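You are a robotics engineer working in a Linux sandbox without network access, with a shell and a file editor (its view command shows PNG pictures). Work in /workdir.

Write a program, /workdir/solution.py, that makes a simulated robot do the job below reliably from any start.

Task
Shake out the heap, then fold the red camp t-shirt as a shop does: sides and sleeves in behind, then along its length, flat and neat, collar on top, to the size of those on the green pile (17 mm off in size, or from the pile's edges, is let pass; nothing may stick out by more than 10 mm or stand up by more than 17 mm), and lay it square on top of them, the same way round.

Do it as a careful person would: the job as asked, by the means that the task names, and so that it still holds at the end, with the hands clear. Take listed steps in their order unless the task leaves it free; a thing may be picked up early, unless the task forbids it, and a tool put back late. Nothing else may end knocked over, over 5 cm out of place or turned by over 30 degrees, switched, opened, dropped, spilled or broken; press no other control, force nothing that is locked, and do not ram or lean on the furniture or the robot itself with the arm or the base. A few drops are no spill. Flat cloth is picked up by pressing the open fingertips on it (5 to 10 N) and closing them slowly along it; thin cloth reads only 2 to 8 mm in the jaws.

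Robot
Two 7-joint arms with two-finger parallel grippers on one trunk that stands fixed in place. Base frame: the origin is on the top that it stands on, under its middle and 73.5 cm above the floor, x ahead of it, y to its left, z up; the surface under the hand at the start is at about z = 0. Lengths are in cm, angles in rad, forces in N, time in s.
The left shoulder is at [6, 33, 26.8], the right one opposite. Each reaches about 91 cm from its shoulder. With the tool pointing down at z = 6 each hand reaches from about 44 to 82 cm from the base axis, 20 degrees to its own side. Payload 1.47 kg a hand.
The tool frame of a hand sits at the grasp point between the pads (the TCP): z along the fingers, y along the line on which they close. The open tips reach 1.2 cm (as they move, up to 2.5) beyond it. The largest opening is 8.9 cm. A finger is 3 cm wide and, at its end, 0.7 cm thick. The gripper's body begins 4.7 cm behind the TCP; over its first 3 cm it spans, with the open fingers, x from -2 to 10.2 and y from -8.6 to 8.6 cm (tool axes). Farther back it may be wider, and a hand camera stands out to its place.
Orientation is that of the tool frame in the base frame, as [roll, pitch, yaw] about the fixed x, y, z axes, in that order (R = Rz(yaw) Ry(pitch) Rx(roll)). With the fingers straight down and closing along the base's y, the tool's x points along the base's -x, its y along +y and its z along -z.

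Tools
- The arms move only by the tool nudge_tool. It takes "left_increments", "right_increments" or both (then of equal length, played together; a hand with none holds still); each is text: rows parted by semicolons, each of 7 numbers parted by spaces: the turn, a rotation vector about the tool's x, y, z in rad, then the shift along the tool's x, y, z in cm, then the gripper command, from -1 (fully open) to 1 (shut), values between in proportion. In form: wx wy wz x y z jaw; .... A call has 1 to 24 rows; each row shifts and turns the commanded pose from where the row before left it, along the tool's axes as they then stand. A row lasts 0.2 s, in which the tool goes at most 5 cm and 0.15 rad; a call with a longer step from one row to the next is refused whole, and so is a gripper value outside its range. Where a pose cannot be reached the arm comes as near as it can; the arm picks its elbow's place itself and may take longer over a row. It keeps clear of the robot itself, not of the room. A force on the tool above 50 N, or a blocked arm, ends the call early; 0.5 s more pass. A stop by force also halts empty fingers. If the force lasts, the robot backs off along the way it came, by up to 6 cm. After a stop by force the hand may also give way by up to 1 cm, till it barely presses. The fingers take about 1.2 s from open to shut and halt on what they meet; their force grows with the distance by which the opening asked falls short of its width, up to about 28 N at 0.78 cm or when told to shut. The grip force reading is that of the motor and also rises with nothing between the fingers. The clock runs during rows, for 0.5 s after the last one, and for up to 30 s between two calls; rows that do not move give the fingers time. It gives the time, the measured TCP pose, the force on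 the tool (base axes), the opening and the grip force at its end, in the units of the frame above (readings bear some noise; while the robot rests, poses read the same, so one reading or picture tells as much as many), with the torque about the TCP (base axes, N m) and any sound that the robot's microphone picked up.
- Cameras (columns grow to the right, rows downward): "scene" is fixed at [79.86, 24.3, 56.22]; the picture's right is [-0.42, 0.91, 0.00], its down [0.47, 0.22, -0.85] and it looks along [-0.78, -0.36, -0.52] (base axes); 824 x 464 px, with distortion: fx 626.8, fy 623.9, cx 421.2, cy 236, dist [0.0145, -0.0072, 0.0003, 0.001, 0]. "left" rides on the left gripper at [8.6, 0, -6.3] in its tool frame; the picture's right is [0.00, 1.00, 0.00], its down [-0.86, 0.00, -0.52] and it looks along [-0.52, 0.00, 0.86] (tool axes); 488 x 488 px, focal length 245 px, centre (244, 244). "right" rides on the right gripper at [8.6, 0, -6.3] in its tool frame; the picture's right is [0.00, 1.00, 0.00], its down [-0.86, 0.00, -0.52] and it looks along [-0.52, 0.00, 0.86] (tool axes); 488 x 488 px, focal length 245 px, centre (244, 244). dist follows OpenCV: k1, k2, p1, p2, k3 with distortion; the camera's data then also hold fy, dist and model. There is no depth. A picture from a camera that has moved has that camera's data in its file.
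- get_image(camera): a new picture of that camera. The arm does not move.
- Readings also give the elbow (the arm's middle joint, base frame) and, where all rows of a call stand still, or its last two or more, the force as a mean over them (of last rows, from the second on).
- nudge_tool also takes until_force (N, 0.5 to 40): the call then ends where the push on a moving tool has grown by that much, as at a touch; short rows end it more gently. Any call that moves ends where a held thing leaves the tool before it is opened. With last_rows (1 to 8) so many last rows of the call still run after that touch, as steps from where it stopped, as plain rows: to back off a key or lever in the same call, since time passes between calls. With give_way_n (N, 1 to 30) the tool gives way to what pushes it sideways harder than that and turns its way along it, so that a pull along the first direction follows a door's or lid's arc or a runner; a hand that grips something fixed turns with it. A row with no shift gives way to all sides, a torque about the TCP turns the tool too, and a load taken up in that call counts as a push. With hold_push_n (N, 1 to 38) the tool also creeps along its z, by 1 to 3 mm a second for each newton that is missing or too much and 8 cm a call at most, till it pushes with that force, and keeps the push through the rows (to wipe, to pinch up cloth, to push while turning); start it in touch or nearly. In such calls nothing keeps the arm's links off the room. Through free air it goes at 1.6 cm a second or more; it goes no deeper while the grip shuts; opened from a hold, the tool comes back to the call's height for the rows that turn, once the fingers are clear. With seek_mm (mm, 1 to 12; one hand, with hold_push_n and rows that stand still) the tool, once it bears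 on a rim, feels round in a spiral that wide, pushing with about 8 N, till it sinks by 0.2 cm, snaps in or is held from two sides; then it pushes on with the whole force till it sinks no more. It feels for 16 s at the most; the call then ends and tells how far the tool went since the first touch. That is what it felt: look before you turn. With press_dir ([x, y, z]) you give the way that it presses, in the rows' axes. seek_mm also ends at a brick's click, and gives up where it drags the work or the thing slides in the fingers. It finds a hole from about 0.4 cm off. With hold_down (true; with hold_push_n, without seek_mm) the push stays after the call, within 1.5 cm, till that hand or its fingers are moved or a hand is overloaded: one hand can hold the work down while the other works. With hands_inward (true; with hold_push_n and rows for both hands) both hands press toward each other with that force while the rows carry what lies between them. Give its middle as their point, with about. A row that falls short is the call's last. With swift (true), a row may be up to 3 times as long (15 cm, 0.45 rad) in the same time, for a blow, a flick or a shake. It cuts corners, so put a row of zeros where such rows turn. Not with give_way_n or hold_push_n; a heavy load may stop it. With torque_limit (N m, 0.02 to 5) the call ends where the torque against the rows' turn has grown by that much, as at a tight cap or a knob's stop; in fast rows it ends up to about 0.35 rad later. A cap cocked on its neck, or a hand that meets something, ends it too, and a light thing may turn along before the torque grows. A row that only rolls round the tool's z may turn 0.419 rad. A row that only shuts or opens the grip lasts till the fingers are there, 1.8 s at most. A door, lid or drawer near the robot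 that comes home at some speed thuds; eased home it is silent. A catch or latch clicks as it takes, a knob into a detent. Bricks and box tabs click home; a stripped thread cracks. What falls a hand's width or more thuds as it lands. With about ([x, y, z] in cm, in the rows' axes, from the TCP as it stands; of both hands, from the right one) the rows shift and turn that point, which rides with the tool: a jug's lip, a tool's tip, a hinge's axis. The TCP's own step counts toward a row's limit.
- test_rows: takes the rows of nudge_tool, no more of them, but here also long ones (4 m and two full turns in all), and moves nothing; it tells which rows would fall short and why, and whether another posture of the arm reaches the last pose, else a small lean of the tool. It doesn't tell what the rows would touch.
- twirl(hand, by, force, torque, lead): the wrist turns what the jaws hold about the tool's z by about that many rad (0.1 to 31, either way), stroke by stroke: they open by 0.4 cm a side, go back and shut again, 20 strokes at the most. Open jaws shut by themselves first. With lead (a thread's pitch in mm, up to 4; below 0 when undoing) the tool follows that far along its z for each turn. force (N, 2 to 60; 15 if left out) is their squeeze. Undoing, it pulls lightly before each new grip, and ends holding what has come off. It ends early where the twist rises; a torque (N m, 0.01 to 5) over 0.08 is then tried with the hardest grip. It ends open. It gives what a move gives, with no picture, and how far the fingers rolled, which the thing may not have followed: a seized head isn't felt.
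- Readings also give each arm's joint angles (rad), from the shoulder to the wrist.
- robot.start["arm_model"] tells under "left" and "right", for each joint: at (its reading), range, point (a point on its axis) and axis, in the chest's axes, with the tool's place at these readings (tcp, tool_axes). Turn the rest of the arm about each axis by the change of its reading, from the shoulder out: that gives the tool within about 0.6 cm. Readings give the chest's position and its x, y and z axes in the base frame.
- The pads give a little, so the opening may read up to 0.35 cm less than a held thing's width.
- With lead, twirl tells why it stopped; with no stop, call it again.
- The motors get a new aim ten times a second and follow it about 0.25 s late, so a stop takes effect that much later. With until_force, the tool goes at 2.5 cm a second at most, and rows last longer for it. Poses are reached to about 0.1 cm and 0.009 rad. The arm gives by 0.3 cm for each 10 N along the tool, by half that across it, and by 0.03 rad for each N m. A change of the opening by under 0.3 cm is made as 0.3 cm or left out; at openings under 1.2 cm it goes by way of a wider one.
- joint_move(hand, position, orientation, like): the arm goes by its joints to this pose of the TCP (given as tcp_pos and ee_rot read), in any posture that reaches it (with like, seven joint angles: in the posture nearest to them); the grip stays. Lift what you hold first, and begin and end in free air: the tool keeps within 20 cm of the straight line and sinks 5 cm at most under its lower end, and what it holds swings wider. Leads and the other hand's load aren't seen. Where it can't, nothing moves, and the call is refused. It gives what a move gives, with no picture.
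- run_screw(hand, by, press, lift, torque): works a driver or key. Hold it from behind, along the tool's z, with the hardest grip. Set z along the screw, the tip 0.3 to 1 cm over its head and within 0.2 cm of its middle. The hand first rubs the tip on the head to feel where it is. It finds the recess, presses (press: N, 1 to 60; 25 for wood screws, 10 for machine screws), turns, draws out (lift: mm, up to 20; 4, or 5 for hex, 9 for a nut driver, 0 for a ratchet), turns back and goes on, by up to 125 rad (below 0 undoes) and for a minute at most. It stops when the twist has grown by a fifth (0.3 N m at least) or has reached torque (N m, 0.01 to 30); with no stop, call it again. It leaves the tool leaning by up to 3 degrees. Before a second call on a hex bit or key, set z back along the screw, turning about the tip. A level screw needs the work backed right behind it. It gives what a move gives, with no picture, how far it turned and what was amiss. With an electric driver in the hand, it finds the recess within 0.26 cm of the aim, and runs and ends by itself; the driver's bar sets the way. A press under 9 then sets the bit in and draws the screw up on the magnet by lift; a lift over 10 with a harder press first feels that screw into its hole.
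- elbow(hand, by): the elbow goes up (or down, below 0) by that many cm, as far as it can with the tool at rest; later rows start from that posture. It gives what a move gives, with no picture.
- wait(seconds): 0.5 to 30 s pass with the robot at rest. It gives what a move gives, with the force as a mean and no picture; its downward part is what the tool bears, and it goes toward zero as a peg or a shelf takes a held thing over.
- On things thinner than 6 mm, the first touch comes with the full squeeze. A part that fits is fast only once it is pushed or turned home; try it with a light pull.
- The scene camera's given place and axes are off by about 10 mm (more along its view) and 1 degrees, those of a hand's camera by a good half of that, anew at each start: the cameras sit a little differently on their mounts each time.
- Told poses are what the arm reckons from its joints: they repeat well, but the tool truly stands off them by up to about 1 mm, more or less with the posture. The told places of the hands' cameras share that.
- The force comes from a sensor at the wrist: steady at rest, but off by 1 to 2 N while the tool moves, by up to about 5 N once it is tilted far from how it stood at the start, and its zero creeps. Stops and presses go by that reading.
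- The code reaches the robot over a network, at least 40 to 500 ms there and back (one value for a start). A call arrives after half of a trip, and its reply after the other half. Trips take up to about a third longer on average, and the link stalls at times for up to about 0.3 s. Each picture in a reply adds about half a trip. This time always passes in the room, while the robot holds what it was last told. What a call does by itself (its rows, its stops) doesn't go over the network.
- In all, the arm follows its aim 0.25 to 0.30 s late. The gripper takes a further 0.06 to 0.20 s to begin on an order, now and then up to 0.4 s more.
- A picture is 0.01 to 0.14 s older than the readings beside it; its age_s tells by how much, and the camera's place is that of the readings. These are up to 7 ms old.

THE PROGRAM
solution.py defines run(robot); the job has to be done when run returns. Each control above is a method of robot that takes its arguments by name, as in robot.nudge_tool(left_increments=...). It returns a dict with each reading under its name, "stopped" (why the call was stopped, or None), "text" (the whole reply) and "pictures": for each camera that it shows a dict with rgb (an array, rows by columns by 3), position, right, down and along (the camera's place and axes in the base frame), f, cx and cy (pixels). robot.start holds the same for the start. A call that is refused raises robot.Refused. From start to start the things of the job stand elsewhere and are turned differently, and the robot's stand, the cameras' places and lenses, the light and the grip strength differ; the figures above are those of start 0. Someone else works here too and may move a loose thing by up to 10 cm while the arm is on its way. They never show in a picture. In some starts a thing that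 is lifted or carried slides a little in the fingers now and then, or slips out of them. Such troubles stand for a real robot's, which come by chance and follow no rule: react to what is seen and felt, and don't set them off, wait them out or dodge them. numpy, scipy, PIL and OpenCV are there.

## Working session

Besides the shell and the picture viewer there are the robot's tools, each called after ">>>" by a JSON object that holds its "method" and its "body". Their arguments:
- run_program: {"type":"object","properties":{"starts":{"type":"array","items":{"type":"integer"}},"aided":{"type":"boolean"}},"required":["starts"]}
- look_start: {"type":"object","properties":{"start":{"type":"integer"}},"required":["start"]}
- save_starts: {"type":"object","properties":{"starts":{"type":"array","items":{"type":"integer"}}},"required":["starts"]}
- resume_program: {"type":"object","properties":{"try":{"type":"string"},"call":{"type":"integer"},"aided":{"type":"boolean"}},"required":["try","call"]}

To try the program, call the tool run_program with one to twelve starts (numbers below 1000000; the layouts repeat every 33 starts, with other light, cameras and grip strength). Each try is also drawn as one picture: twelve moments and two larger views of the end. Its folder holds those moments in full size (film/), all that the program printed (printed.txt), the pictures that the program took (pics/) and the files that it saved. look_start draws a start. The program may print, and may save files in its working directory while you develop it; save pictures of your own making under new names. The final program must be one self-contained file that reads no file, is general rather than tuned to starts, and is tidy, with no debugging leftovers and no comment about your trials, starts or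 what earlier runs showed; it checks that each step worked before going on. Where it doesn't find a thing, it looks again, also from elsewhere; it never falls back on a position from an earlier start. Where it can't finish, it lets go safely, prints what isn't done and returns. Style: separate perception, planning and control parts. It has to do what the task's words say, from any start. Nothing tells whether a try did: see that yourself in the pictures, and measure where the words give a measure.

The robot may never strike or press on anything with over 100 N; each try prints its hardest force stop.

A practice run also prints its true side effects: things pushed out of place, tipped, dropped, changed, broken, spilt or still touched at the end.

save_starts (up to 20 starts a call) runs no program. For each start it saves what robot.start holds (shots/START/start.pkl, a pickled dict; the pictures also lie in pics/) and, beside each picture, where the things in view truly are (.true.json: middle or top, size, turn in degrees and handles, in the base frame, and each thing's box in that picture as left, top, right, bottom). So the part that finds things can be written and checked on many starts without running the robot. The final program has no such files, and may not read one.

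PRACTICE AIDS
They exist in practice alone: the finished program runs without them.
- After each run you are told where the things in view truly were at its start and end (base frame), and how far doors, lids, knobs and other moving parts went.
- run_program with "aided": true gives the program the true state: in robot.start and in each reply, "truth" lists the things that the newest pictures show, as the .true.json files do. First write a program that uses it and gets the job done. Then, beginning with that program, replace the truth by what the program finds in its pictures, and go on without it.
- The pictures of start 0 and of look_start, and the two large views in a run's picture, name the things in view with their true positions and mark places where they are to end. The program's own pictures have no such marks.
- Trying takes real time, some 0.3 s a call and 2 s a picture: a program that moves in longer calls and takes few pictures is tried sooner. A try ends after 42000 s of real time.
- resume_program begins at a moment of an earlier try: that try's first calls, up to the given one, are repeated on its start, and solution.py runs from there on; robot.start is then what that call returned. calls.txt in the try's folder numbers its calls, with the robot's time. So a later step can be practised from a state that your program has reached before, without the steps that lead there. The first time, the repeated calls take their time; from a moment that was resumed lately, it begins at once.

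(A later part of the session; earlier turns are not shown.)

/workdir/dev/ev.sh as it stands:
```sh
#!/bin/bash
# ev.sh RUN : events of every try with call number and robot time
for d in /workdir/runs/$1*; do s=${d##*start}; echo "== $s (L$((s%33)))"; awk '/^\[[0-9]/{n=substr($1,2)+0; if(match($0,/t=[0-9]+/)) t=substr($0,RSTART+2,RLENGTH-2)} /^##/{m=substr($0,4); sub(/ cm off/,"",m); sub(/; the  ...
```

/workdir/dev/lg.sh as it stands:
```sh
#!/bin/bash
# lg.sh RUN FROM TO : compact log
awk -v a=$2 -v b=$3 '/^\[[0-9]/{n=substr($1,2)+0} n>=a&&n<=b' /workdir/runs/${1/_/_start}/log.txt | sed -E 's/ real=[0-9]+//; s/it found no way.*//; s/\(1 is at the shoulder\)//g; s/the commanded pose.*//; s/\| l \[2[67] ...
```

```bash
cd /tmp/m && for l in 25 14 18 12 30 15 21 32; do echo "== $l"; timeout 170 python3 /workdir/dev/mock.py $l; grep '##' log.txt | grep -v 'cm off\|laid out'; done; grep -c STRICT /workdir/solution.py; grep -n '^NEW_CAP' /workdir/solution.py; python3 -c "
for l,k in [(4,5),(4,6),(12,5),(12,6),(18,5),(18,6),(25,5),(25,6),(31,5),(21,5),(32,5),(20,5)]: print(l+33*k,end=', ')"
```

```text
== 25
## DONE 470
## Starting again: once more
## DONE 806
## Starting again: once more
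## Not done, the shirt is not folded and stacked: no attempt came to its end.
== 14
## DONE 447
## Starting again: once more
## DONE 761
## Starting again: once more
## Not done, the shirt is not folded and stacked: no attempt came to its end.
== 18
## DONE 471
## Starting again: once more
## DONE 808
## Starting again: once more
## Not done, the shirt is not folded and stacked: no attempt came to its end.
== 12
## DONE 456
## Starting again: once more
## DONE 778
## Starting again: once more
## Not done, the shirt is not folded and stacked: no attempt came to its end.
== 30
## DONE 468
## Starting again: once more
## DONE 802
## Starting again: once more
## Not done, the shirt is not folded and stacked: no attempt came to its end.
== 15
## DONE 445
## Starting again: once more
## DONE 757
## Starting again: once more
## Not done, the shirt is not folded and stacked: no attempt came to its end.
== 21
## DONE 468
## Starting again: once more
## DONE 803
## Starting again: once more
## Not done, the shirt is not folded and stacked: no attempt came to its end.
== 32
## DONE 465
## Starting again: once more
## DONE 797
## Starting again: once more
## Not done, the shirt is not folded and stacked: no attempt came to its end.
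2
1687:NEW_CAP,CAP,STRICT,SCAN=8000,13800,True,False
169, 202, 177, 210, 183, 216, 190, 223, 196, 186, 197, 185, 
```

>>> {"method": "run_program", "body": {"starts": [169,202,177,210,183,216,190,223,196,186,197,185], "aided": true}}

```text
start 169: the program ran to its end; ended at 428 s after 207 calls; force stops 0; side effects: camp tee is still touched; picture: runs/045_start169/film.png
truly, at the start (base frame, cm): red camp t-shirt middle [22.4, -2.3, 2.9], its own corners (two of the hem, then the upper outer ends) [[22.7, 3.5, 0.1], [25.0, -2.4, 0.1], [28.9, -8.3, 0.2], [16.6, 2.5, 0.1]], the middle of its top edge [24.4, -7.9, 1.7], 21% lying open; folded green t-shirt middle [53.6, 28.0, 4.0], turned 67.0 degrees; folded green t-shirt middle [53.6, 27.6, 1.9], turned 64.0 degrees; shirt board middle [53.7, 27.6, 0.5], turned 66.0 degrees
truly, at the end (base frame, cm): red camp t-shirt middle [21.8, -11.7, 1.6], its own corners (two of the hem, then the upper outer ends) [[35.7, 8.9, 0.4], [18.7, -5.1, 0.3], [15.8, -24.9, 3.5], [27.9, -1.8, 0.1]], the middle of its top edge [14.2, -12.6, 0.2], 34% lying open; folded green t-shirt middle [53.6, 28.0, 4.0], turned 67.0 degrees; folded green t-shirt middle [53.6, 27.6, 1.9], turned 64.0 degrees; shirt board middle [53.7, 27.6, 0.5], turned 66.0 degrees

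start 202: the program ran to its end; ended at 725 s after 494 calls; force stops 0; side effects: none; picture: runs/045_start202/film.png
truly, at the start (base frame, cm): red camp t-shirt middle [22.4, -2.4, 2.9], its own corners (two of the hem, then the upper outer ends) [[22.7, 3.5, 0.1], [25.0, -2.5, 0.1], [28.9, -8.3, 0.2], [16.6, 2.5, 0.1]], the middle of its top edge [24.4, -7.9, 1.7], 21% lying open; folded green t-shirt middle [53.6, 28.0, 4.0], turned 67.0 degrees; folded green t-shirt middle [53.6, 27.6, 1.9], turned 64.0 degrees; shirt board middle [53.8, 27.6, 0.5], turned 66.0 degrees
truly, at the end (base frame, cm): red camp t-shirt middle [34.7, -4.7, 1.3], its own corners (two of the hem, then the upper outer ends) [[21.8, 4.5, 1.8], [25.8, 10.2, 0.9], [34.5, -10.9, 3.1], [41.4, -9.3, 1.7]], the middle of its top edge [44.6, -13.8, 0.2], 39% lying open; folded green t-shirt middle [53.6, 27.6, 1.9], turned 64.0 degrees; shirt board middle [53.8, 27.6, 0.5], turned 66.0 degrees

start 177: the program ran to its end; ended at 887 s after 478 calls; force stops 0; side effects: none; picture: runs/045_start177/film.png
truly, at the start (base frame, cm): red camp t-shirt middle [30.2, -16.5, 2.9], its own corners (two of the hem, then the upper outer ends) [[25.1, -13.6, 0.1], [31.4, -14.2, 0.1], [38.4, -13.4, 0.2], [23.2, -19.4, 0.1]], the middle of its top edge [36.0, -17.3, 1.7], 21% lying open; folded green t-shirt middle [31.6, 12.1, 4.0], turned 112.0 degrees; folded green t-shirt middle [31.9, 11.8, 1.9], turned 110.0 degrees; shirt board middle [32.0, 11.9, 0.5], turned 111.0 degrees
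truly, at the end (base frame, cm): red camp t-shirt middle [36.8, -24.2, 0.3], its own corners (two of the hem, then the upper outer ends) [[17.3, -43.2, 0.9], [12.4, -12.0, 0.8], [42.0, -0.6, 0.1], [51.6, -45.2, 0.5]], the middle of its top edge [54.7, -20.7, -2.3], 94% lying open; folded green t-shirt middle [31.6, 12.1, 4.0], turned 112.0 degrees

start 210: the program ran to its end; ended at 676 s after 414 calls; force stops 0; side effects: none; picture: runs/045_start210/film.png
truly, at the start (base frame, cm): red camp t-shirt middle [30.2, -16.5, 2.9], its own corners (two of the hem, then the upper outer ends) [[25.1, -13.6, 0.1], [31.4, -14.2, 0.1], [38.4, -13.4, 0.2], [23.2, -19.4, 0.1]], the middle of its top edge [36.0, -17.3, 1.7], 21% lying open; folded green t-shirt middle [31.6, 12.1, 4.0], turned 112.0 degrees; folded green t-shirt middle [31.9, 11.8, 1.9], turned 110.0 degrees; shirt board middle [32.0, 11.9, 0.5], turned 111.0 degrees
truly, at the end (base frame, cm): red camp t-shirt middle [32.9, 12.7, 6.2], its own corners (two of the hem, then the upper outer ends) [[27.5, 8.5, 6.0], [24.2, 13.3, 5.9], [32.7, 16.0, 5.7], [29.0, 8.1, 6.0]], the middle of its top edge [21.8, 8.3, 5.2], 28% lying open; folded green t-shirt middle [31.6, 12.1, 4.0], turned 112.0 degrees

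start 183: the program ran to its end; ended at 522 s after 314 calls; force stops 0; side effects: none; picture: runs/045_start183/film.png
truly, at the start (base frame, cm): red camp t-shirt middle [22.6, -14.3, 2.9], its own corners (two of the hem, then the upper outer ends) [[19.0, -9.7, 0.1], [24.6, -12.7, 0.1], [31.4, -14.6, 0.2], [15.0, -14.4, 0.1]], the middle of its top edge [27.7, -17.3, 1.7], 21% lying open; folded green t-shirt middle [29.4, 25.9, 4.0], turned 105.0 degrees
truly, at the end (base frame, cm): red camp t-shirt middle [31.0, 26.0, 6.1], its own corners (two of the hem, then the upper outer ends) [[25.4, 21.0, 5.5], [23.7, 29.2, 6.1], [26.3, 31.0, 6.0], [25.8, 22.7, 5.3]], the middle of its top edge [19.4, 22.2, 5.2], 31% lying open; folded green t-shirt middle [29.4, 26.0, 4.0], turned 105.0 degrees; folded green t-shirt middle [29.6, 25.0, 1.9], turned 102.0 degrees; shirt board middle [29.8, 25.7, 0.5], turned 104.0 degrees

start 216: the program ran to its end; ended at 935 s after 492 calls; force stops 0; side effects: none; picture: runs/045_start216/film.png
truly, at the start (base frame, cm): red camp t-shirt middle [22.6, -14.3, 2.9], its own corners (two of the hem, then the upper outer ends) [[19.0, -9.7, 0.1], [24.6, -12.7, 0.1], [31.4, -14.6, 0.2], [15.0, -14.4, 0.1]], the middle of its top edge [27.7, -17.3, 1.7], 21% lying open
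truly, at the end (base frame, cm): red camp t-shirt middle [30.0, 26.9, 6.1], its own corners (two of the hem, then the upper outer ends) [[23.8, 22.6, 5.8], [22.5, 28.7, 5.6], [25.9, 33.6, 5.9], [24.9, 28.7, 6.0]], the middle of its top edge [18.6, 23.9, 5.2], 30% lying open; folded green t-shirt middle [29.6, 25.0, 1.9], turned 102.0 degrees; shirt board middle [29.8, 25.7, 0.5], turned 104.0 degrees

start 190: the program ran to its end; ended at 873 s after 404 calls; force stops 0; side effects: none; picture: runs/045_start190/film.png
truly, at the start (base frame, cm): red camp t-shirt middle [27.2, -12.3, 2.9], its own corners (two of the hem, then the upper outer ends) [[23.3, -8.0, 0.1], [29.1, -10.6, 0.1], [36.0, -12.0, 0.2], [19.7, -12.9, 0.1]], the middle of its top edge [32.5, -14.9, 1.7], 20% lying open; folded green t-shirt middle [28.3, 20.3, 4.0], turned 77.0 degrees; folded green t-shirt middle [28.5, 20.2, 1.9], turned 74.0 degrees; shirt board middle [28.5, 20.0, 0.5], turned 76.0 degrees
truly, at the end (base frame, cm): red camp t-shirt middle [29.8, 20.7, 6.1], its own corners (two of the hem, then the upper outer ends) [[22.4, 19.3, 5.5], [23.2, 25.0, 5.6], [28.0, 23.1, 5.5], [25.7, 22.2, 5.6]], the middle of its top edge [18.1, 23.9, 5.2], 29% lying open; folded green t-shirt middle [28.3, 20.3, 4.0], turned 77.0 degrees; folded green t-shirt middle [28.5, 20.2, 1.9], turned 74.0 degrees; shirt board middle [28.5, 20.0, 0.5], turned 76.0 degrees

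start 223: the program ran to its end; ended at 872 s after 451 calls; force stops 0; side effects: none; picture: runs/045_start223/film.png
truly, at the start (base frame, cm): red camp t-shirt middle [27.2, -12.3, 2.9], its own corners (two of the hem, then the upper outer ends) [[23.3, -8.0, 0.1], [29.1, -10.6, 0.1], [36.0, -12.0, 0.2], [19.7, -12.9, 0.1]], the middle of its top edge [32.5, -14.9, 1.7], 20% lying open; folded green t-shirt middle [28.3, 20.3, 4.0], turned 77.0 degrees; folded green t-shirt middle [28.5, 20.2, 1.9], turned 74.0 degrees; shirt board middle [28.5, 20.0, 0.5], turned 76.0 degrees
truly, at the end (base frame, cm): red camp t-shirt middle [30.5, 21.7, 6.3], its own corners (two of the hem, then the upper outer ends) [[30.9, 21.7, 5.2], [25.6, 29.1, 5.6], [30.7, 20.9, 5.1], [29.9, 13.7, 5.1]], the middle of its top edge [18.5, 27.0, 5.2], 32% lying open; folded green t-shirt middle [28.3, 20.3, 4.0], turned 77.0 degrees; folded green t-shirt middle [28.5, 20.2, 1.9], turned 74.0 degrees; shirt board middle [28.5, 20.0, 0.5], turned 76.0 degrees

start 196: the program ran to its end; ended at 558 s after 387 calls; force stops 0; side effects: none; picture: runs/045_start196/film.png
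truly, at the start (base frame, cm): red camp t-shirt middle [18.6, -10.9, 2.9], its own corners (two of the hem, then the upper outer ends) [[17.2, -5.2, 0.1], [21.2, -10.2, 0.1], [26.6, -14.6, 0.2], [11.7, -7.9, 0.1]], the middle of its top edge [22.2, -15.6, 1.7], 20% lying open; folded green t-shirt middle [57.3, 9.7, 4.0], turned 67.0 degrees; folded green t-shirt middle [57.3, 9.3, 1.9], turned 65.0 degrees; shirt board middle [57.4, 9.3, 0.5], turned 66.0 degrees
truly, at the end (base frame, cm): red camp t-shirt middle [59.5, 10.7, 6.2], its own corners (two of the hem, then the upper outer ends) [[52.4, 7.1, 6.3], [53.2, 13.1, 6.0], [59.1, 19.0, 5.3], [57.6, 9.1, 5.6]], the middle of its top edge [49.7, 15.8, 5.2], 28% lying open

start 186: the program ran to its end; ended at 686 s after 384 calls; force stops 0; side effects: none; picture: runs/045_start186/film.png
truly, at the start (base frame, cm): red camp t-shirt middle [28.4, 1.3, 2.9], its own corners (two of the hem, then the upper outer ends) [[22.6, 2.0, 0.1], [28.7, 3.9, 0.1], [34.8, 7.4, 0.2], [23.2, -4.1, 0.1]], the middle of its top edge [34.1, 2.9, 1.7], 20% lying open; folded green t-shirt middle [35.2, 28.8, 4.0], turned 93.0 degrees; folded green t-shirt middle [35.3, 28.4, 1.9], turned 90.0 degrees; shirt board middle [35.5, 28.5, 0.5], turned 91.0 degrees
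truly, at the end (base frame, cm): red camp t-shirt middle [36.7, 28.8, 6.1], its own corners (two of the hem, then the upper outer ends) [[30.7, 26.3, 5.5], [29.5, 29.9, 5.7], [37.8, 29.0, 5.6], [33.8, 33.3, 6.5]], the middle of its top edge [23.9, 28.6, 5.2], 31% lying open; folded green t-shirt middle [35.3, 28.4, 1.9], turned 90.0 degrees; shirt board middle [35.5, 28.5, 0.5], turned 91.0 degrees

start 197: the program ran to its end; ended at 1075 s after 616 calls; force stops 0; side effects: none; picture: runs/045_start197/film.png
truly, at the start (base frame, cm): red camp t-shirt middle [35.4, -16.7, 2.9], its own corners (two of the hem, then the upper outer ends) [[31.7, -12.3, 0.1], [37.4, -15.0, 0.1], [44.3, -16.6, 0.2], [27.9, -17.1, 0.1]], the middle of its top edge [40.7, -19.5, 1.7], 21% lying open; folded green t-shirt middle [38.9, 21.5, 4.0], turned 88.0 degrees; folded green t-shirt middle [39.0, 21.4, 1.9], turned 85.0 degrees; shirt board middle [39.1, 21.2, 0.5], turned 86.0 degrees
truly, at the end (base frame, cm): red camp t-shirt middle [40.5, 22.2, 6.2], its own corners (two of the hem, then the upper outer ends) [[33.1, 17.7, 5.9], [33.2, 23.5, 6.0], [38.8, 26.6, 5.9], [37.4, 16.9, 6.4]], the middle of its top edge [29.4, 24.2, 5.2], 28% lying open; folded green t-shirt middle [39.0, 21.5, 4.0], turned 88.0 degrees; folded green t-shirt middle [39.1, 21.4, 1.9], turned 85.0 degrees; shirt board middle [39.2, 21.2, 0.5], turned 86.0 degrees

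start 185: the program ran to its end; ended at 618 s after 337 calls; force stops 0; side effects: none; picture: runs/045_start185/film.png
truly, at the start (base frame, cm): red camp t-shirt middle [21.1, -5.6, 2.9], its own corners (two of the hem, then the upper outer ends) [[16.8, -1.6, 0.1], [22.8, -3.6, 0.1], [29.9, -4.3, 0.2], [13.7, -6.9, 0.1]], the middle of its top edge [26.7, -7.6, 1.7], 20% lying open; folded green t-shirt middle [29.0, 30.0, 4.0], turned 95.0 degrees; folded green t-shirt middle [28.9, 29.4, 1.9], turned 92.0 degrees; shirt board middle [29.3, 29.7, 0.5], turned 94.0 degrees
truly, at the end (base frame, cm): red camp t-shirt middle [30.4, 29.9, 6.3], its own corners (two of the hem, then the upper outer ends) [[24.8, 28.4, 5.5], [24.1, 32.5, 5.6], [28.5, 31.8, 5.7], [27.1, 28.1, 5.8]], the middle of its top edge [18.4, 30.2, 5.4], 27% lying open; folded green t-shirt middle [29.0, 30.0, 4.0], turned 95.0 degrees; folded green t-shirt middle [28.9, 29.4, 1.9], turned 92.0 degrees; shirt board middle [29.3, 29.7, 0.5], turned 94.0 degrees
```

```bash
cd /workdir; cp -r src old/src_045; dev/ev.sh 045
```

```text
== 169 (L4)
!! #55 t106 the arms do not reach
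!! #92 t183 the arms do not reach
!! #129 t263 the arms do not reach
!! #166 t340 the arms do not reach
!! #203 t417 the arms do not reach
CAP; 
== 177 (L12)
laid out: 1.00 sleeves 0.56, length 1.051; laid out: 1.00 sleeves 0.72, length 1.008; !! #148 t311 a finger has met something hard
!! #245 t523 the shirt lies on its back
laid out: 1.00 sleeves 0.27, length 1.040; laid out: 1.00 sleeves 0.77, length 1.001; !! #400 t879 the fingers do not get hold of the cloth
CAP; 
== 183 (L18)
laid out: 1.00 sleeves 0.53, length 1.045; laid out: 1.00 sleeves 0.56, length 1.013; the first side: 0.2; the width: 0.1; an edge: 0.6; the size: 0.2; an edge: 0.3; the size: 0.8; the place: 1.1; DONE 519; The red shirt lies folded on the green pile.; 
== 185 (L20)
laid out: 1.00 sleeves 0.51, length 1.046; laid out: 1.00 sleeves 0.56, length 1.018; the first side: 0.5; the width: 0.7; an edge: 0.5; the size: 1.2; an edge: 0.4; the size: 1.0; the place: 1.1; DONE 615; The red shirt lies folded on the green pile.; 
== 186 (L21)
laid out: 1.00 sleeves 1.00, length 1.034; the first side: 0.3; the first side: 0.4; the first side: 0.5; the width: 0.5; an edge: 0.7; the size: 0.2; an edge: 0.8; the size: 0.8; the place: 0.8; DONE 683; The red shirt lies folded on the green pile.; 
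== 190 (L25)
laid out: 1.00 sleeves 0.56, length 1.037; laid out: 1.00 sleeves 0.63, length 1.020; the first side: 0.3; the width: 0.4; an edge: 0.4; the size: 0.7; an edge: 0.8; the size: 0.1; the place: 0.6; DONE 869; The red shirt lies folded on the green pile.; 
== 196 (L31)
laid out: 1.00 sleeves 0.93, length 1.026; the first side: 1.2; the width: 0.1; an edge: 0.6; the size: 0.7; an edge: 0.5; the size: 0.1; the place: 2.8; !! #312 t555 the place is 2.8
CAP; 
== 197 (L32)
laid out: 1.00 sleeves 0.47, length 1.045; laid out: 1.00 sleeves 0.54, length 1.000; the first side: 0.3; the width: 0.2; an edge: 0.4; the size: 0.6; an edge: 0.3; the size: 0.1; the place: 0.5; DONE 476; !! #281 t476 once more
laid out: 1.00 sleeves 0.55, length 1.054; laid out: 1.00 sleeves 0.61, length 1.033; the first side: 0.4; the width: 0.7; an edge: 0.6; the size: 0.4; an edge: 0.3; the size: 0.4; the place: 1.0; DONE 1073; The red shirt lies folded on the green pile.; 
== 202 (L4)
laid out: 1.00 sleeves 0.45, length 1.043; laid out: 1.00 sleeves 0.56, length 1.015; the first side: 0.7; the width: 0.1; !! #196 t395 the arms do not reach
laid out: 1.00 sleeves 0.52, length 1.046; laid out: 1.00 sleeves 0.56, length 1.014; the first side: 0.3; the width: 0.3; !! #347 t715 the arms do not reach
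CAP; 
== 210 (L12)
laid out: 1.00 sleeves 0.48, length 1.045; laid out: 1.00 sleeves 0.53, length 1.007; the first side: 0.6; the width: 0.7; an edge: 0.2; the size: 0.6; an edge: 0.5; the size: 1.1; the place: 1.1; DONE 673; The red shirt lies folded on the green pile.; 
== 216 (L18)
!! #84 t175 the arms do not reach
laid out: 1.00 sleeves 0.49, length 1.048; laid out: 1.00 sleeves 0.55, length 1.027; the first side: 0.3; the width: 0.4; an edge: 0.3; the size: 1.4; an edge: 0.3; the size: 0.6; the place: 0.8; DONE 932; The red shirt lies folded on the green pile.; 
== 223 (L25)
laid out: 1.00 sleeves 0.52, length 1.043; laid out: 0.99 sleeves 0.54, length 1.007; the first side: 0.2; the width: 0.7; an edge: 0.2; the size: 2.4; !! #212 t424 the size is 2.4
laid out: 1.00 sleeves 0.52, length 1.043; laid out: 1.00 sleeves 0.68, length 1.025; the first side: 0.4; the width: 0.5; an edge: 0.7; the size: 0.6; an edge: 1.1; !! #450 t868 an edge is 1.1
CAP; 
```

```bash
cd /workdir/dev; python3 fin.py 045
```

```text
045_183 284 19.4x22.4 off [-0.2  0.4] turn 2.3 edges [-0.   0.5  0.  -0.7] jut 0.3 z 7.8 true mid [-0.4  1.5] None
045_185 336 17.6x22.1 off [-0.4  0.2] turn -3.1 edges [-1.2 -0.  -0.2 -0.4] jut 0.4 z 8.6 true mid [-0.2  1.4] None
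045_186 383 19.5x23.2 off [-0.1  0. ] turn -3.2 edges [ 0.2  0.7 -0.   0. ] jut 0.8 z 8.6 true mid [-0.1  1.4] None
045_190 394 18.5x22.6 off [0.5 0.3] turn -0.7 edges [ 0.2 -0.6  0.  -0.4] jut 0.8 z 8.1 true mid [0.7 1.4] None
045_196 312 18.7x22.5 off [1.1 0.3] turn 7.1 edges [ 1.9 -1.1  0.4 -0.2] jut 0.5 z 8.2 true mid [1.9 1.6] None
045_197 281 18.6x22.7 off [0.3 0.3] turn -1.2 edges [ 0.1 -0.5  0.1 -0.3] jut 0.3 z 8.3 true mid [0.5 1.3] None
045_197 613 18.3x22.9 off [0.5 0.3] turn 0.7 edges [ 0.2 -0.8  0.3 -0.4] jut 0.3 z 8.2 true mid [0.8 1.5] None
045_210 359 17.6x22.7 off [0.2 0.3] turn 1.2 edges [-0.3 -0.9  0.1 -0.5] jut 0.5 z 8.5 true mid [0.1 1.4] None
045_216 471 18.7x22.2 off [ 0.4 -0.1] turn -1.8 edges [ 0.2 -0.4 -0.5 -0.1] jut 0.3 z 7.9 true mid [0.7 0.8] None
[18.64 22.61  0.32  0.27  0.19 -0.46  0.03 -0.36] [0.63 0.31 0.43 0.16 0.76 0.59 0.26 0.19]
```

```bash
cd /workdir; dev/lg.sh 045_169 14 95 | cut -c1-330; tail -5 runs/045_start169/log.txt | cut -c1-300
```

```text
[14] travel/swing t=21.9 | l [39.8,15.2,37.9] F[0.0,0.0,0.0] g8.89 e56 j0.3,1.9 | r [39.8,-15.2,37.8] F[0.0,0.1,0.6] g8.89 e56 j0.3,1.9 
[15] look left survey/survey [[[22.7, 3.5, 0.1], [25.0, -2.4, 0.1], [28.9, -8.3, 0.2], [16.6, 2.5, 0.1]], [24.4, -7.9, 1.7], 0.21, 9.2]
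[16] look right survey/survey [[[22.7, 3.5, 0.1], [25.0, -2.4, 0.1], [28.9, -8.3, 0.2], [16.6, 2.5, 0.1]], [24.4, -7.9, 1.7], 0.21, 9.2]
[17] travel/swing t=32.6 | l [39.8,15.2,37.9] F[0.0,0.1,-0.1] g8.89 e56 j0.3,1.9 
[18] travel/swing t=35.5 | l [46.9,27.9,41.8] F[0.1,-0.3,0.0] g8.89 e56 j0.0,0.1 
[19] look left seek/look [[[22.7, 3.5, 0.1], [25.0, -2.4, 0.1], [28.9, -8.3, 0.2], [16.6, 2.5, 0.1]], [24.4, -7.9, 1.7], 0.21, 9.2]
[20] travel/swing t=38.2 
[21] travel/swing t=41.2 | r [16.9,2.1,49.9] F[0.4,0.1,0.6] g8.89 e56 j0.3,1.9 
[22] look right seek/look [[[22.7, 3.5, 0.1], [25.0, -2.4, 0.1], [28.9, -8.3, 0.2], [16.6, 2.5, 0.1]], [24.4, -7.9, 1.7], 0.21, 9.2]
[23] travel/swing t=45.5 | r [21.3,6.3,18.5] F[0.2,0.3,0.3] g8.89 e57 j-0.0,-0.7 
[24] test take/can_reach
[25] take/take t=47.6 | r [21.2,6.3,3.7] F[0.0,0.0,0.7] g3.99 e54 j-0.0,-0.7 
[26] take/take t=50.7 | r [21.4,6.0,2.9] F[-1.4,1.0,6.1] g0.59 e54 j-0.0,-0.7 
[27] trail/carry t=54.2 | r [29.5,4.4,58.1] F[0.2,0.0,-0.9] g0.56 e56 j-0.0,0.0 
[28] shake/carry t=57.4 | r [29.4,4.3,58.1] F[-0.3,-0.4,-0.6] g0.56 e56 j-0.0,0.0 
[29] trail/carry t=60.7 | r [30.5,3.7,33.8] F[-0.2,-0.2,-0.1] g0.56 e56 j-0.0,-0.0 
[30] trail/carry t=64.4 | r [12.9,-25.2,4.5] F[2.9,8.7,0.5] g0.56 e51 j-0.7,0.2 
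[31] test release/can_reach r (row 2: the arm would meet the robot's body; short by 1.9 cm and 0.035 rad; no clear posture reaches the last 
[32] test release/can_reach r (row 2: the arm would meet the robot's body; short by 1.0 cm and 0.017 rad; no clear posture reaches the last 
[33] test release/can_reach r (row 2: the arm would meet the robot's body; short by 0.5 cm and 0.0 rad; no clear posture reaches the last po
[34] release/release t=68.0 | r [12.8,-25.3,5.4] F[2.2,2.5,-2.3] g1.96 e50 j-0.7,0.2  right hand out of reach, approached as far as the arm can: row 5 (row 5: the arm would meet the robot's body; short by 0.4 cm and 0.0 rad)
[35] look/travel t=69.4 | r [12.8,-25.4,18.4] F[-0.2,0.1,-0.1] g1.96 e44 j-0.4,0.2 
[36] travel/swing t=72.1 | r [17.7,-1.7,49.8] F[0.4,-0.4,0.4] g1.96 e56 j0.2,1.8 
[37] look right seek/look [[[12.6, -27.0, 0.5], [27.1, -18.5, 0.2], [23.8, 2.1, 1.4], [24.8, -19.0, 1.4]], [16.2, -2.8, 0.6], 0.34, 6.0]
[38] travel/swing t=74.0 | r [12.8,-11.4,49.9] F[0.1,-0.1,0.6] g1.96 e53 j0.3,1.7 
[39] look right seek/look [[[12.6, -27.0, 0.5], [27.1, -18.5, 0.2], [23.8, 2.1, 1.4], [24.8, -19.0, 1.4]], [16.2, -2.8, 0.6], 0.34, 6.0]
[40] travel/swing t=77.6 | r [22.6,1.1,18.5] F[0.0,0.2,-0.1] g1.96 e56 j0.3,-0.2 
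[41] test take/can_reach
[42] take/take t=79.7 | r [22.5,1.1,3.6] F[0.0,0.4,0.2] g4.03 e55 j0.3,-0.1 
[43] take/take t=82.8 | r [22.4,0.7,2.8] F[-0.4,1.4,6.1] g0.45 e55 j0.3,-0.1 
[44] trail/carry t=86.4 | r [29.5,4.6,58.1] F[-0.3,0.2,-0.6] g0.45 e56 j0.3,0.0 
[45] shake/carry t=89.6 | r [29.5,4.5,58.3] F[0.0,-0.3,-0.6] g0.45 e56 j0.3,0.0 
[46] trail/carry t=93.1 | r [30.5,3.7,33.7] F[-0.3,0.1,0.1] g0.45 e56 j0.3,-0.1 
[47] trail/carry t=97.1 | r [12.4,-25.4,4.3] F[2.2,4.3,-2.1] g0.45 e50 j-0.7,0.2 
[48] travel/swing t=99.6 | l [25.1,10.1,41.9] F[-0.1,0.0,-0.2] g8.89 e52 j0.1,0.3 | r [12.4,-25.4,4.3] F[2.6,4.0,-2.4] g0.45 e50 j-0.7,0.2 
[49] look left take_far_tip/look [[[25.1, 11.2, 1.2], [19.4, -7.2, 0.2], [12.8, -24.8, 1.7], [38.5, 3.1, 1.2]], [29.7, -21.0, 0.2], 0.56, 4.2]
[50] travel/swing t=102.3 | l [23.9,10.3,18.4] F[0.3,-0.1,-0.1] g8.89 e54 j-0.3,-0.9 | r [12.4,-25.4,4.3] F[2.5,3.9,-2.4] g0.45 e50 j-0.7,0.2 
[51] test take/can_reach r (row 3: the arm would meet the robot's body; short by 6.8 cm and 0.0 rad; another posture of the arm reaches t
[52] travel/swing t=104.3 | l [23.8,10.4,18.4] F[-0.1,-0.2,0.0] g8.89 e53 j0.5,-0.5 | r [12.4,-25.4,4.3] F[2.5,4.0,-2.5] g0.45 e50 j-0.7,0.2 
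[53] test take/can_reach r (row 3: the arm would meet the robot's body; short by 6.8 cm and 0.0 rad; another posture of the arm reaches t
[54] travel/swing t=106.9 | l [23.8,10.4,18.5] F[0.2,-0.1,-0.2] g8.89 e54 j0.0,-1.8 | r [12.4,-25.4,4.3] F[2.5,3.9,-2.4] g0.45 e50 j-0.7,0.2 
[55] test take/can_reach r (row 3: the arm would meet the robot's body; short by 6.8 cm and 0.0 rad; another posture of the arm reaches t
## Starting again: the arms do not reach
[56] put_down/open t=110.2 | l [23.9,10.4,18.5] F[0.2,-0.2,-0.2] g8.89 e54 j0.0,-1.8 | r [12.4,-25.5,4.6] F[-0.4,0.1,-0.2] g3.04 e50 j-0.7,0.2  right hand out of reach, approached as far as the arm can: row 4 (row 4: the arm would meet the robot's body; short 
[57] put_down/travel t=111.1 | l [23.9,10.4,18.5] F[0.0,-0.3,0.1] g8.89 e54 j0.0,-1.8 | r [12.3,-25.5,4.7] F[-0.5,0.1,-0.3] g3.04 e50 j-0.7,0.2  right hand out of reach, approached as far as the arm can: row 1 (row 1: the arm would meet the robot's body; short
[58] travel/swing t=114.1 | r [12.3,-25.5,4.7] F[-0.5,0.0,-0.3] g3.04 e50 j-0.7,0.2 
[59] travel/swing t=117.2 
[60] travel/swing t=120.8 | r [17.7,-1.7,49.9] F[0.1,-0.3,0.7] g3.04 e56 j0.3,1.8 
[61] look right seek/look [[[25.2, 11.2, 1.2], [19.5, -7.2, 0.2], [14.3, -25.8, 2.2], [38.5, 3.1, 1.2]], [29.8, -21.0, 0.2], 0.57, 3.8]
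[62] travel/swing t=124.0 | r [23.7,10.1,18.5] F[0.2,-0.1,0.1] g3.04 e56 j0.1,0.2 
[63] test take/can_reach
[64] take/take t=126.1 | r [23.8,10.2,3.7] F[0.4,-0.2,0.2] g3.95 e53 j0.1,0.3 
[65] take/take t=129.2 | r [23.7,9.9,2.8] F[1.1,1.2,6.0] g0.8 e53 j0.1,0.3 
[66] trail/carry t=132.8 | r [29.7,4.3,58.0] F[-0.2,0.0,-0.7] g0.45 e56 j0.1,-0.0 
[67] shake/carry t=135.9 | r [29.6,4.2,58.0] F[0.0,-0.1,-0.3] g0.45 e56 j0.1,-0.0 
[68] trail/carry t=139.3 | r [30.5,3.7,33.7] F[-0.4,-0.2,-0.9] g0.45 e56 j0.0,-0.0 
[69] trail/carry t=143.1 | r [12.5,-25.3,4.4] F[2.5,5.9,-0.6] g0.45 e50 j-0.7,0.2 
[70] test release/can_reach r (row 2: the arm would meet the robot's body; short by 2.0 cm and 0.052 rad; no clear posture reaches the last 
[71] test release/can_reach r (row 2: the arm would meet the robot's body; short by 1.1 cm and 0.017 rad; no clear posture reaches the last 
[72] test release/can_reach r (row 2: the arm would meet the robot's body; short by 0.6 cm and 0.017 rad; no clear posture reaches the last 
[73] release/release t=146.8 | r [12.4,-25.4,4.9] F[-0.5,-0.2,-0.6] g2.03 e50 j-0.7,0.2  right hand out of reach, approached as far as the arm can: row 5 (row 5: the arm would meet the robot's body; short by 0.9 cm and 0.0 rad)
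[74] look/travel t=147.7 | r [12.4,-25.4,4.9] F[-0.6,-0.2,-0.4] g2.03 e50 j-0.7,0.2  right hand out of reach, approached as far as the arm can: row 1 (row 1: the arm would meet the robot's body; short by 4.5 cm and 0.0 rad)
[75] travel/swing t=150.4 | r [17.7,-1.7,49.9] F[0.0,-0.2,0.9] g2.03 e56 j0.2,1.8 
[76] look right seek/look [[[15.4, -24.8, 3.6], [26.5, -17.0, 0.2], [31.6, 8.1, 0.1], [21.5, -12.7, 0.1]], [26.1, 5.3, 1.2], 0.37, 4.9]
[77] travel/swing t=154.6 | r [31.1,6.9,18.4] F[-0.1,0.0,0.0] g2.03 e56 j-0.0,-0.7 
[78] test take/can_reach
[79] take/take t=156.7 | r [31.1,6.6,3.7] F[0.1,0.2,-0.3] g4.03 e53 j0.0,-0.7 
[80] take/take t=159.8 | r [31.0,6.3,2.8] F[-2.2,0.4,6.7] g0.49 e53 j0.0,-0.7 
[81] trail/carry t=163.4 | r [29.7,3.9,58.1] F[-0.2,0.1,-0.2] g0.49 e56 j0.1,-0.0 
[82] shake/carry t=166.5 | r [29.8,3.9,58.2] F[0.1,0.2,-0.6] g0.49 e56 j0.1,-0.0 
[83] trail/carry t=169.8 | r [30.4,3.7,33.8] F[-0.2,-0.1,-0.3] g0.49 e56 j0.0,-0.0 
[84] trail/carry t=173.7 | r [12.5,-25.1,4.5] F[3.6,8.5,-0.6] g0.49 e50 j-0.7,0.2 
[85] travel/swing t=176.2 | l [25.2,10.2,41.9] F[0.2,-0.2,-0.1] g8.89 e52 j0.1,0.3 | r [12.5,-25.2,4.5] F[3.6,8.6,-0.6] g0.49 e50 j-0.7,0.2 
[86] look left take_far_tip/look [[[24.0, 12.6, 0.2], [31.8, -7.2, 0.9], [12.6, -24.8, 2.3], [27.0, -5.3, 2.9]], [10.0, -25.0, 3.0], 0.31, 5.5]
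[87] travel/swing t=179.1 | l [24.4,10.2,18.4] F[0.3,-0.3,0.0] g8.89 e54 j-0.3,-0.8 | r [12.5,-25.2,4.5] F[3.7,8.5,-0.7] g0.49 e50 j-0.7,0.2 
[88] test take/can_reach r (row 3: the arm would meet the robot's body; short by 7.0 cm and 0.0 rad; another posture of the arm reaches t
[89] travel/swing t=181.1 | l [24.5,10.2,18.5] F[0.0,-0.2,0.3] g8.89 e53 j0.5,-0.5 | r [12.5,-25.2,4.5] F[3.7,8.6,-0.8] g0.49 e50 j-0.7,0.2 
[90] test take/can_reach r (row 3: the arm would meet the robot's body; short by 7.0 cm and 0.0 rad; another posture of the arm reaches t
[91] travel/swing t=183.6 | l [24.4,10.2,18.5] F[0.3,-0.2,0.2] g8.89 e54 j0.0,-1.8 | r [12.5,-25.2,4.5] F[3.6,8.5,-0.8] g0.49 e50 j-0.7,0.2 
[92] test take/can_reach r (row 3: the arm would meet the robot's body; short by 7.0 cm and 0.0 rad; another posture of the arm reaches t
## Starting again: the arms do not reach
[93] put_down/open t=187.5 | l [24.4,10.2,18.5] F[0.2,-0.1,0.2] g8.89 e54 j0.0,-1.8 | r [12.2,-25.5,4.5] F[0.8,1.4,-1.4] g2.97 e50 j-0.7,0.2  right hand out of reach, approached as far as the arm can: row 4 (row 4: the arm would meet the robot's body; short by
[94] put_down/travel t=188.4 | l [24.4,10.2,18.5] F[0.1,-0.1,0.2] g8.89 e54 j0.0,-1.8 | r [12.3,-25.5,4.6] F[0.5,0.8,-1.9] g3.01 e50 j-0.7,0.2  right hand out of reach, approached as far as the arm can: row 1 (row 1: the arm would meet the robot's body; short 
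[95] travel/swing t=191.4 | r [12.3,-25.5,4.6] F[0.6,0.8,-1.7] g3.01 e50 j-0.7,0.2 
[204] put_down/open t=421.1 real=8759 | l [34.7,7.9,18.5] F[0.1,-0.1,0.4] g8.89 e56 j-0.3,-2.2 | r [12.3,-25.5,4.6] F[0.2,0.7,-0.6] g3.01 e51 j-0.6,0.2  right hand out of reach, approached as far as the arm can: row 4 (row 4: the arm would meet the robot's body; short by 1.3 cm and 0.0 rad)
[205] put_down/travel t=422.1 real=8780 | l [34.7,7.9,18.5] F[0.1,-0.1,0.3] g8.89 e56 j-0.3,-2.2 | r [12.4,-25.5,4.8] F[0.5,0.6,-0.8] g3.01 e51 j-0.6,0.2  right hand out of reach, approached as far as the arm can: row 1 (row 1: the arm would meet the robot's body; short by 4.4 cm and 0.0 rad)
[206] travel/swing t=425.4 real=8845 | l [27.0,47.0,30.5] F[0.4,-0.2,0.1] g8.89 e51 j0.0,0.0 | r [12.4,-25.5,4.8] F[0.4,0.6,-0.8] g3.01 e51 j-0.6,0.2 
[207] travel/swing t=428.4 real=8894 | l [27.0,47.0,30.5] F[0.5,-0.2,0.4] g8.89 e51 j0.0,0.0 | r [27.0,-47.0,30.5] F[0.2,0.0,-0.2] g3.01 e51 j0.0,-0.0 
## CAP
```

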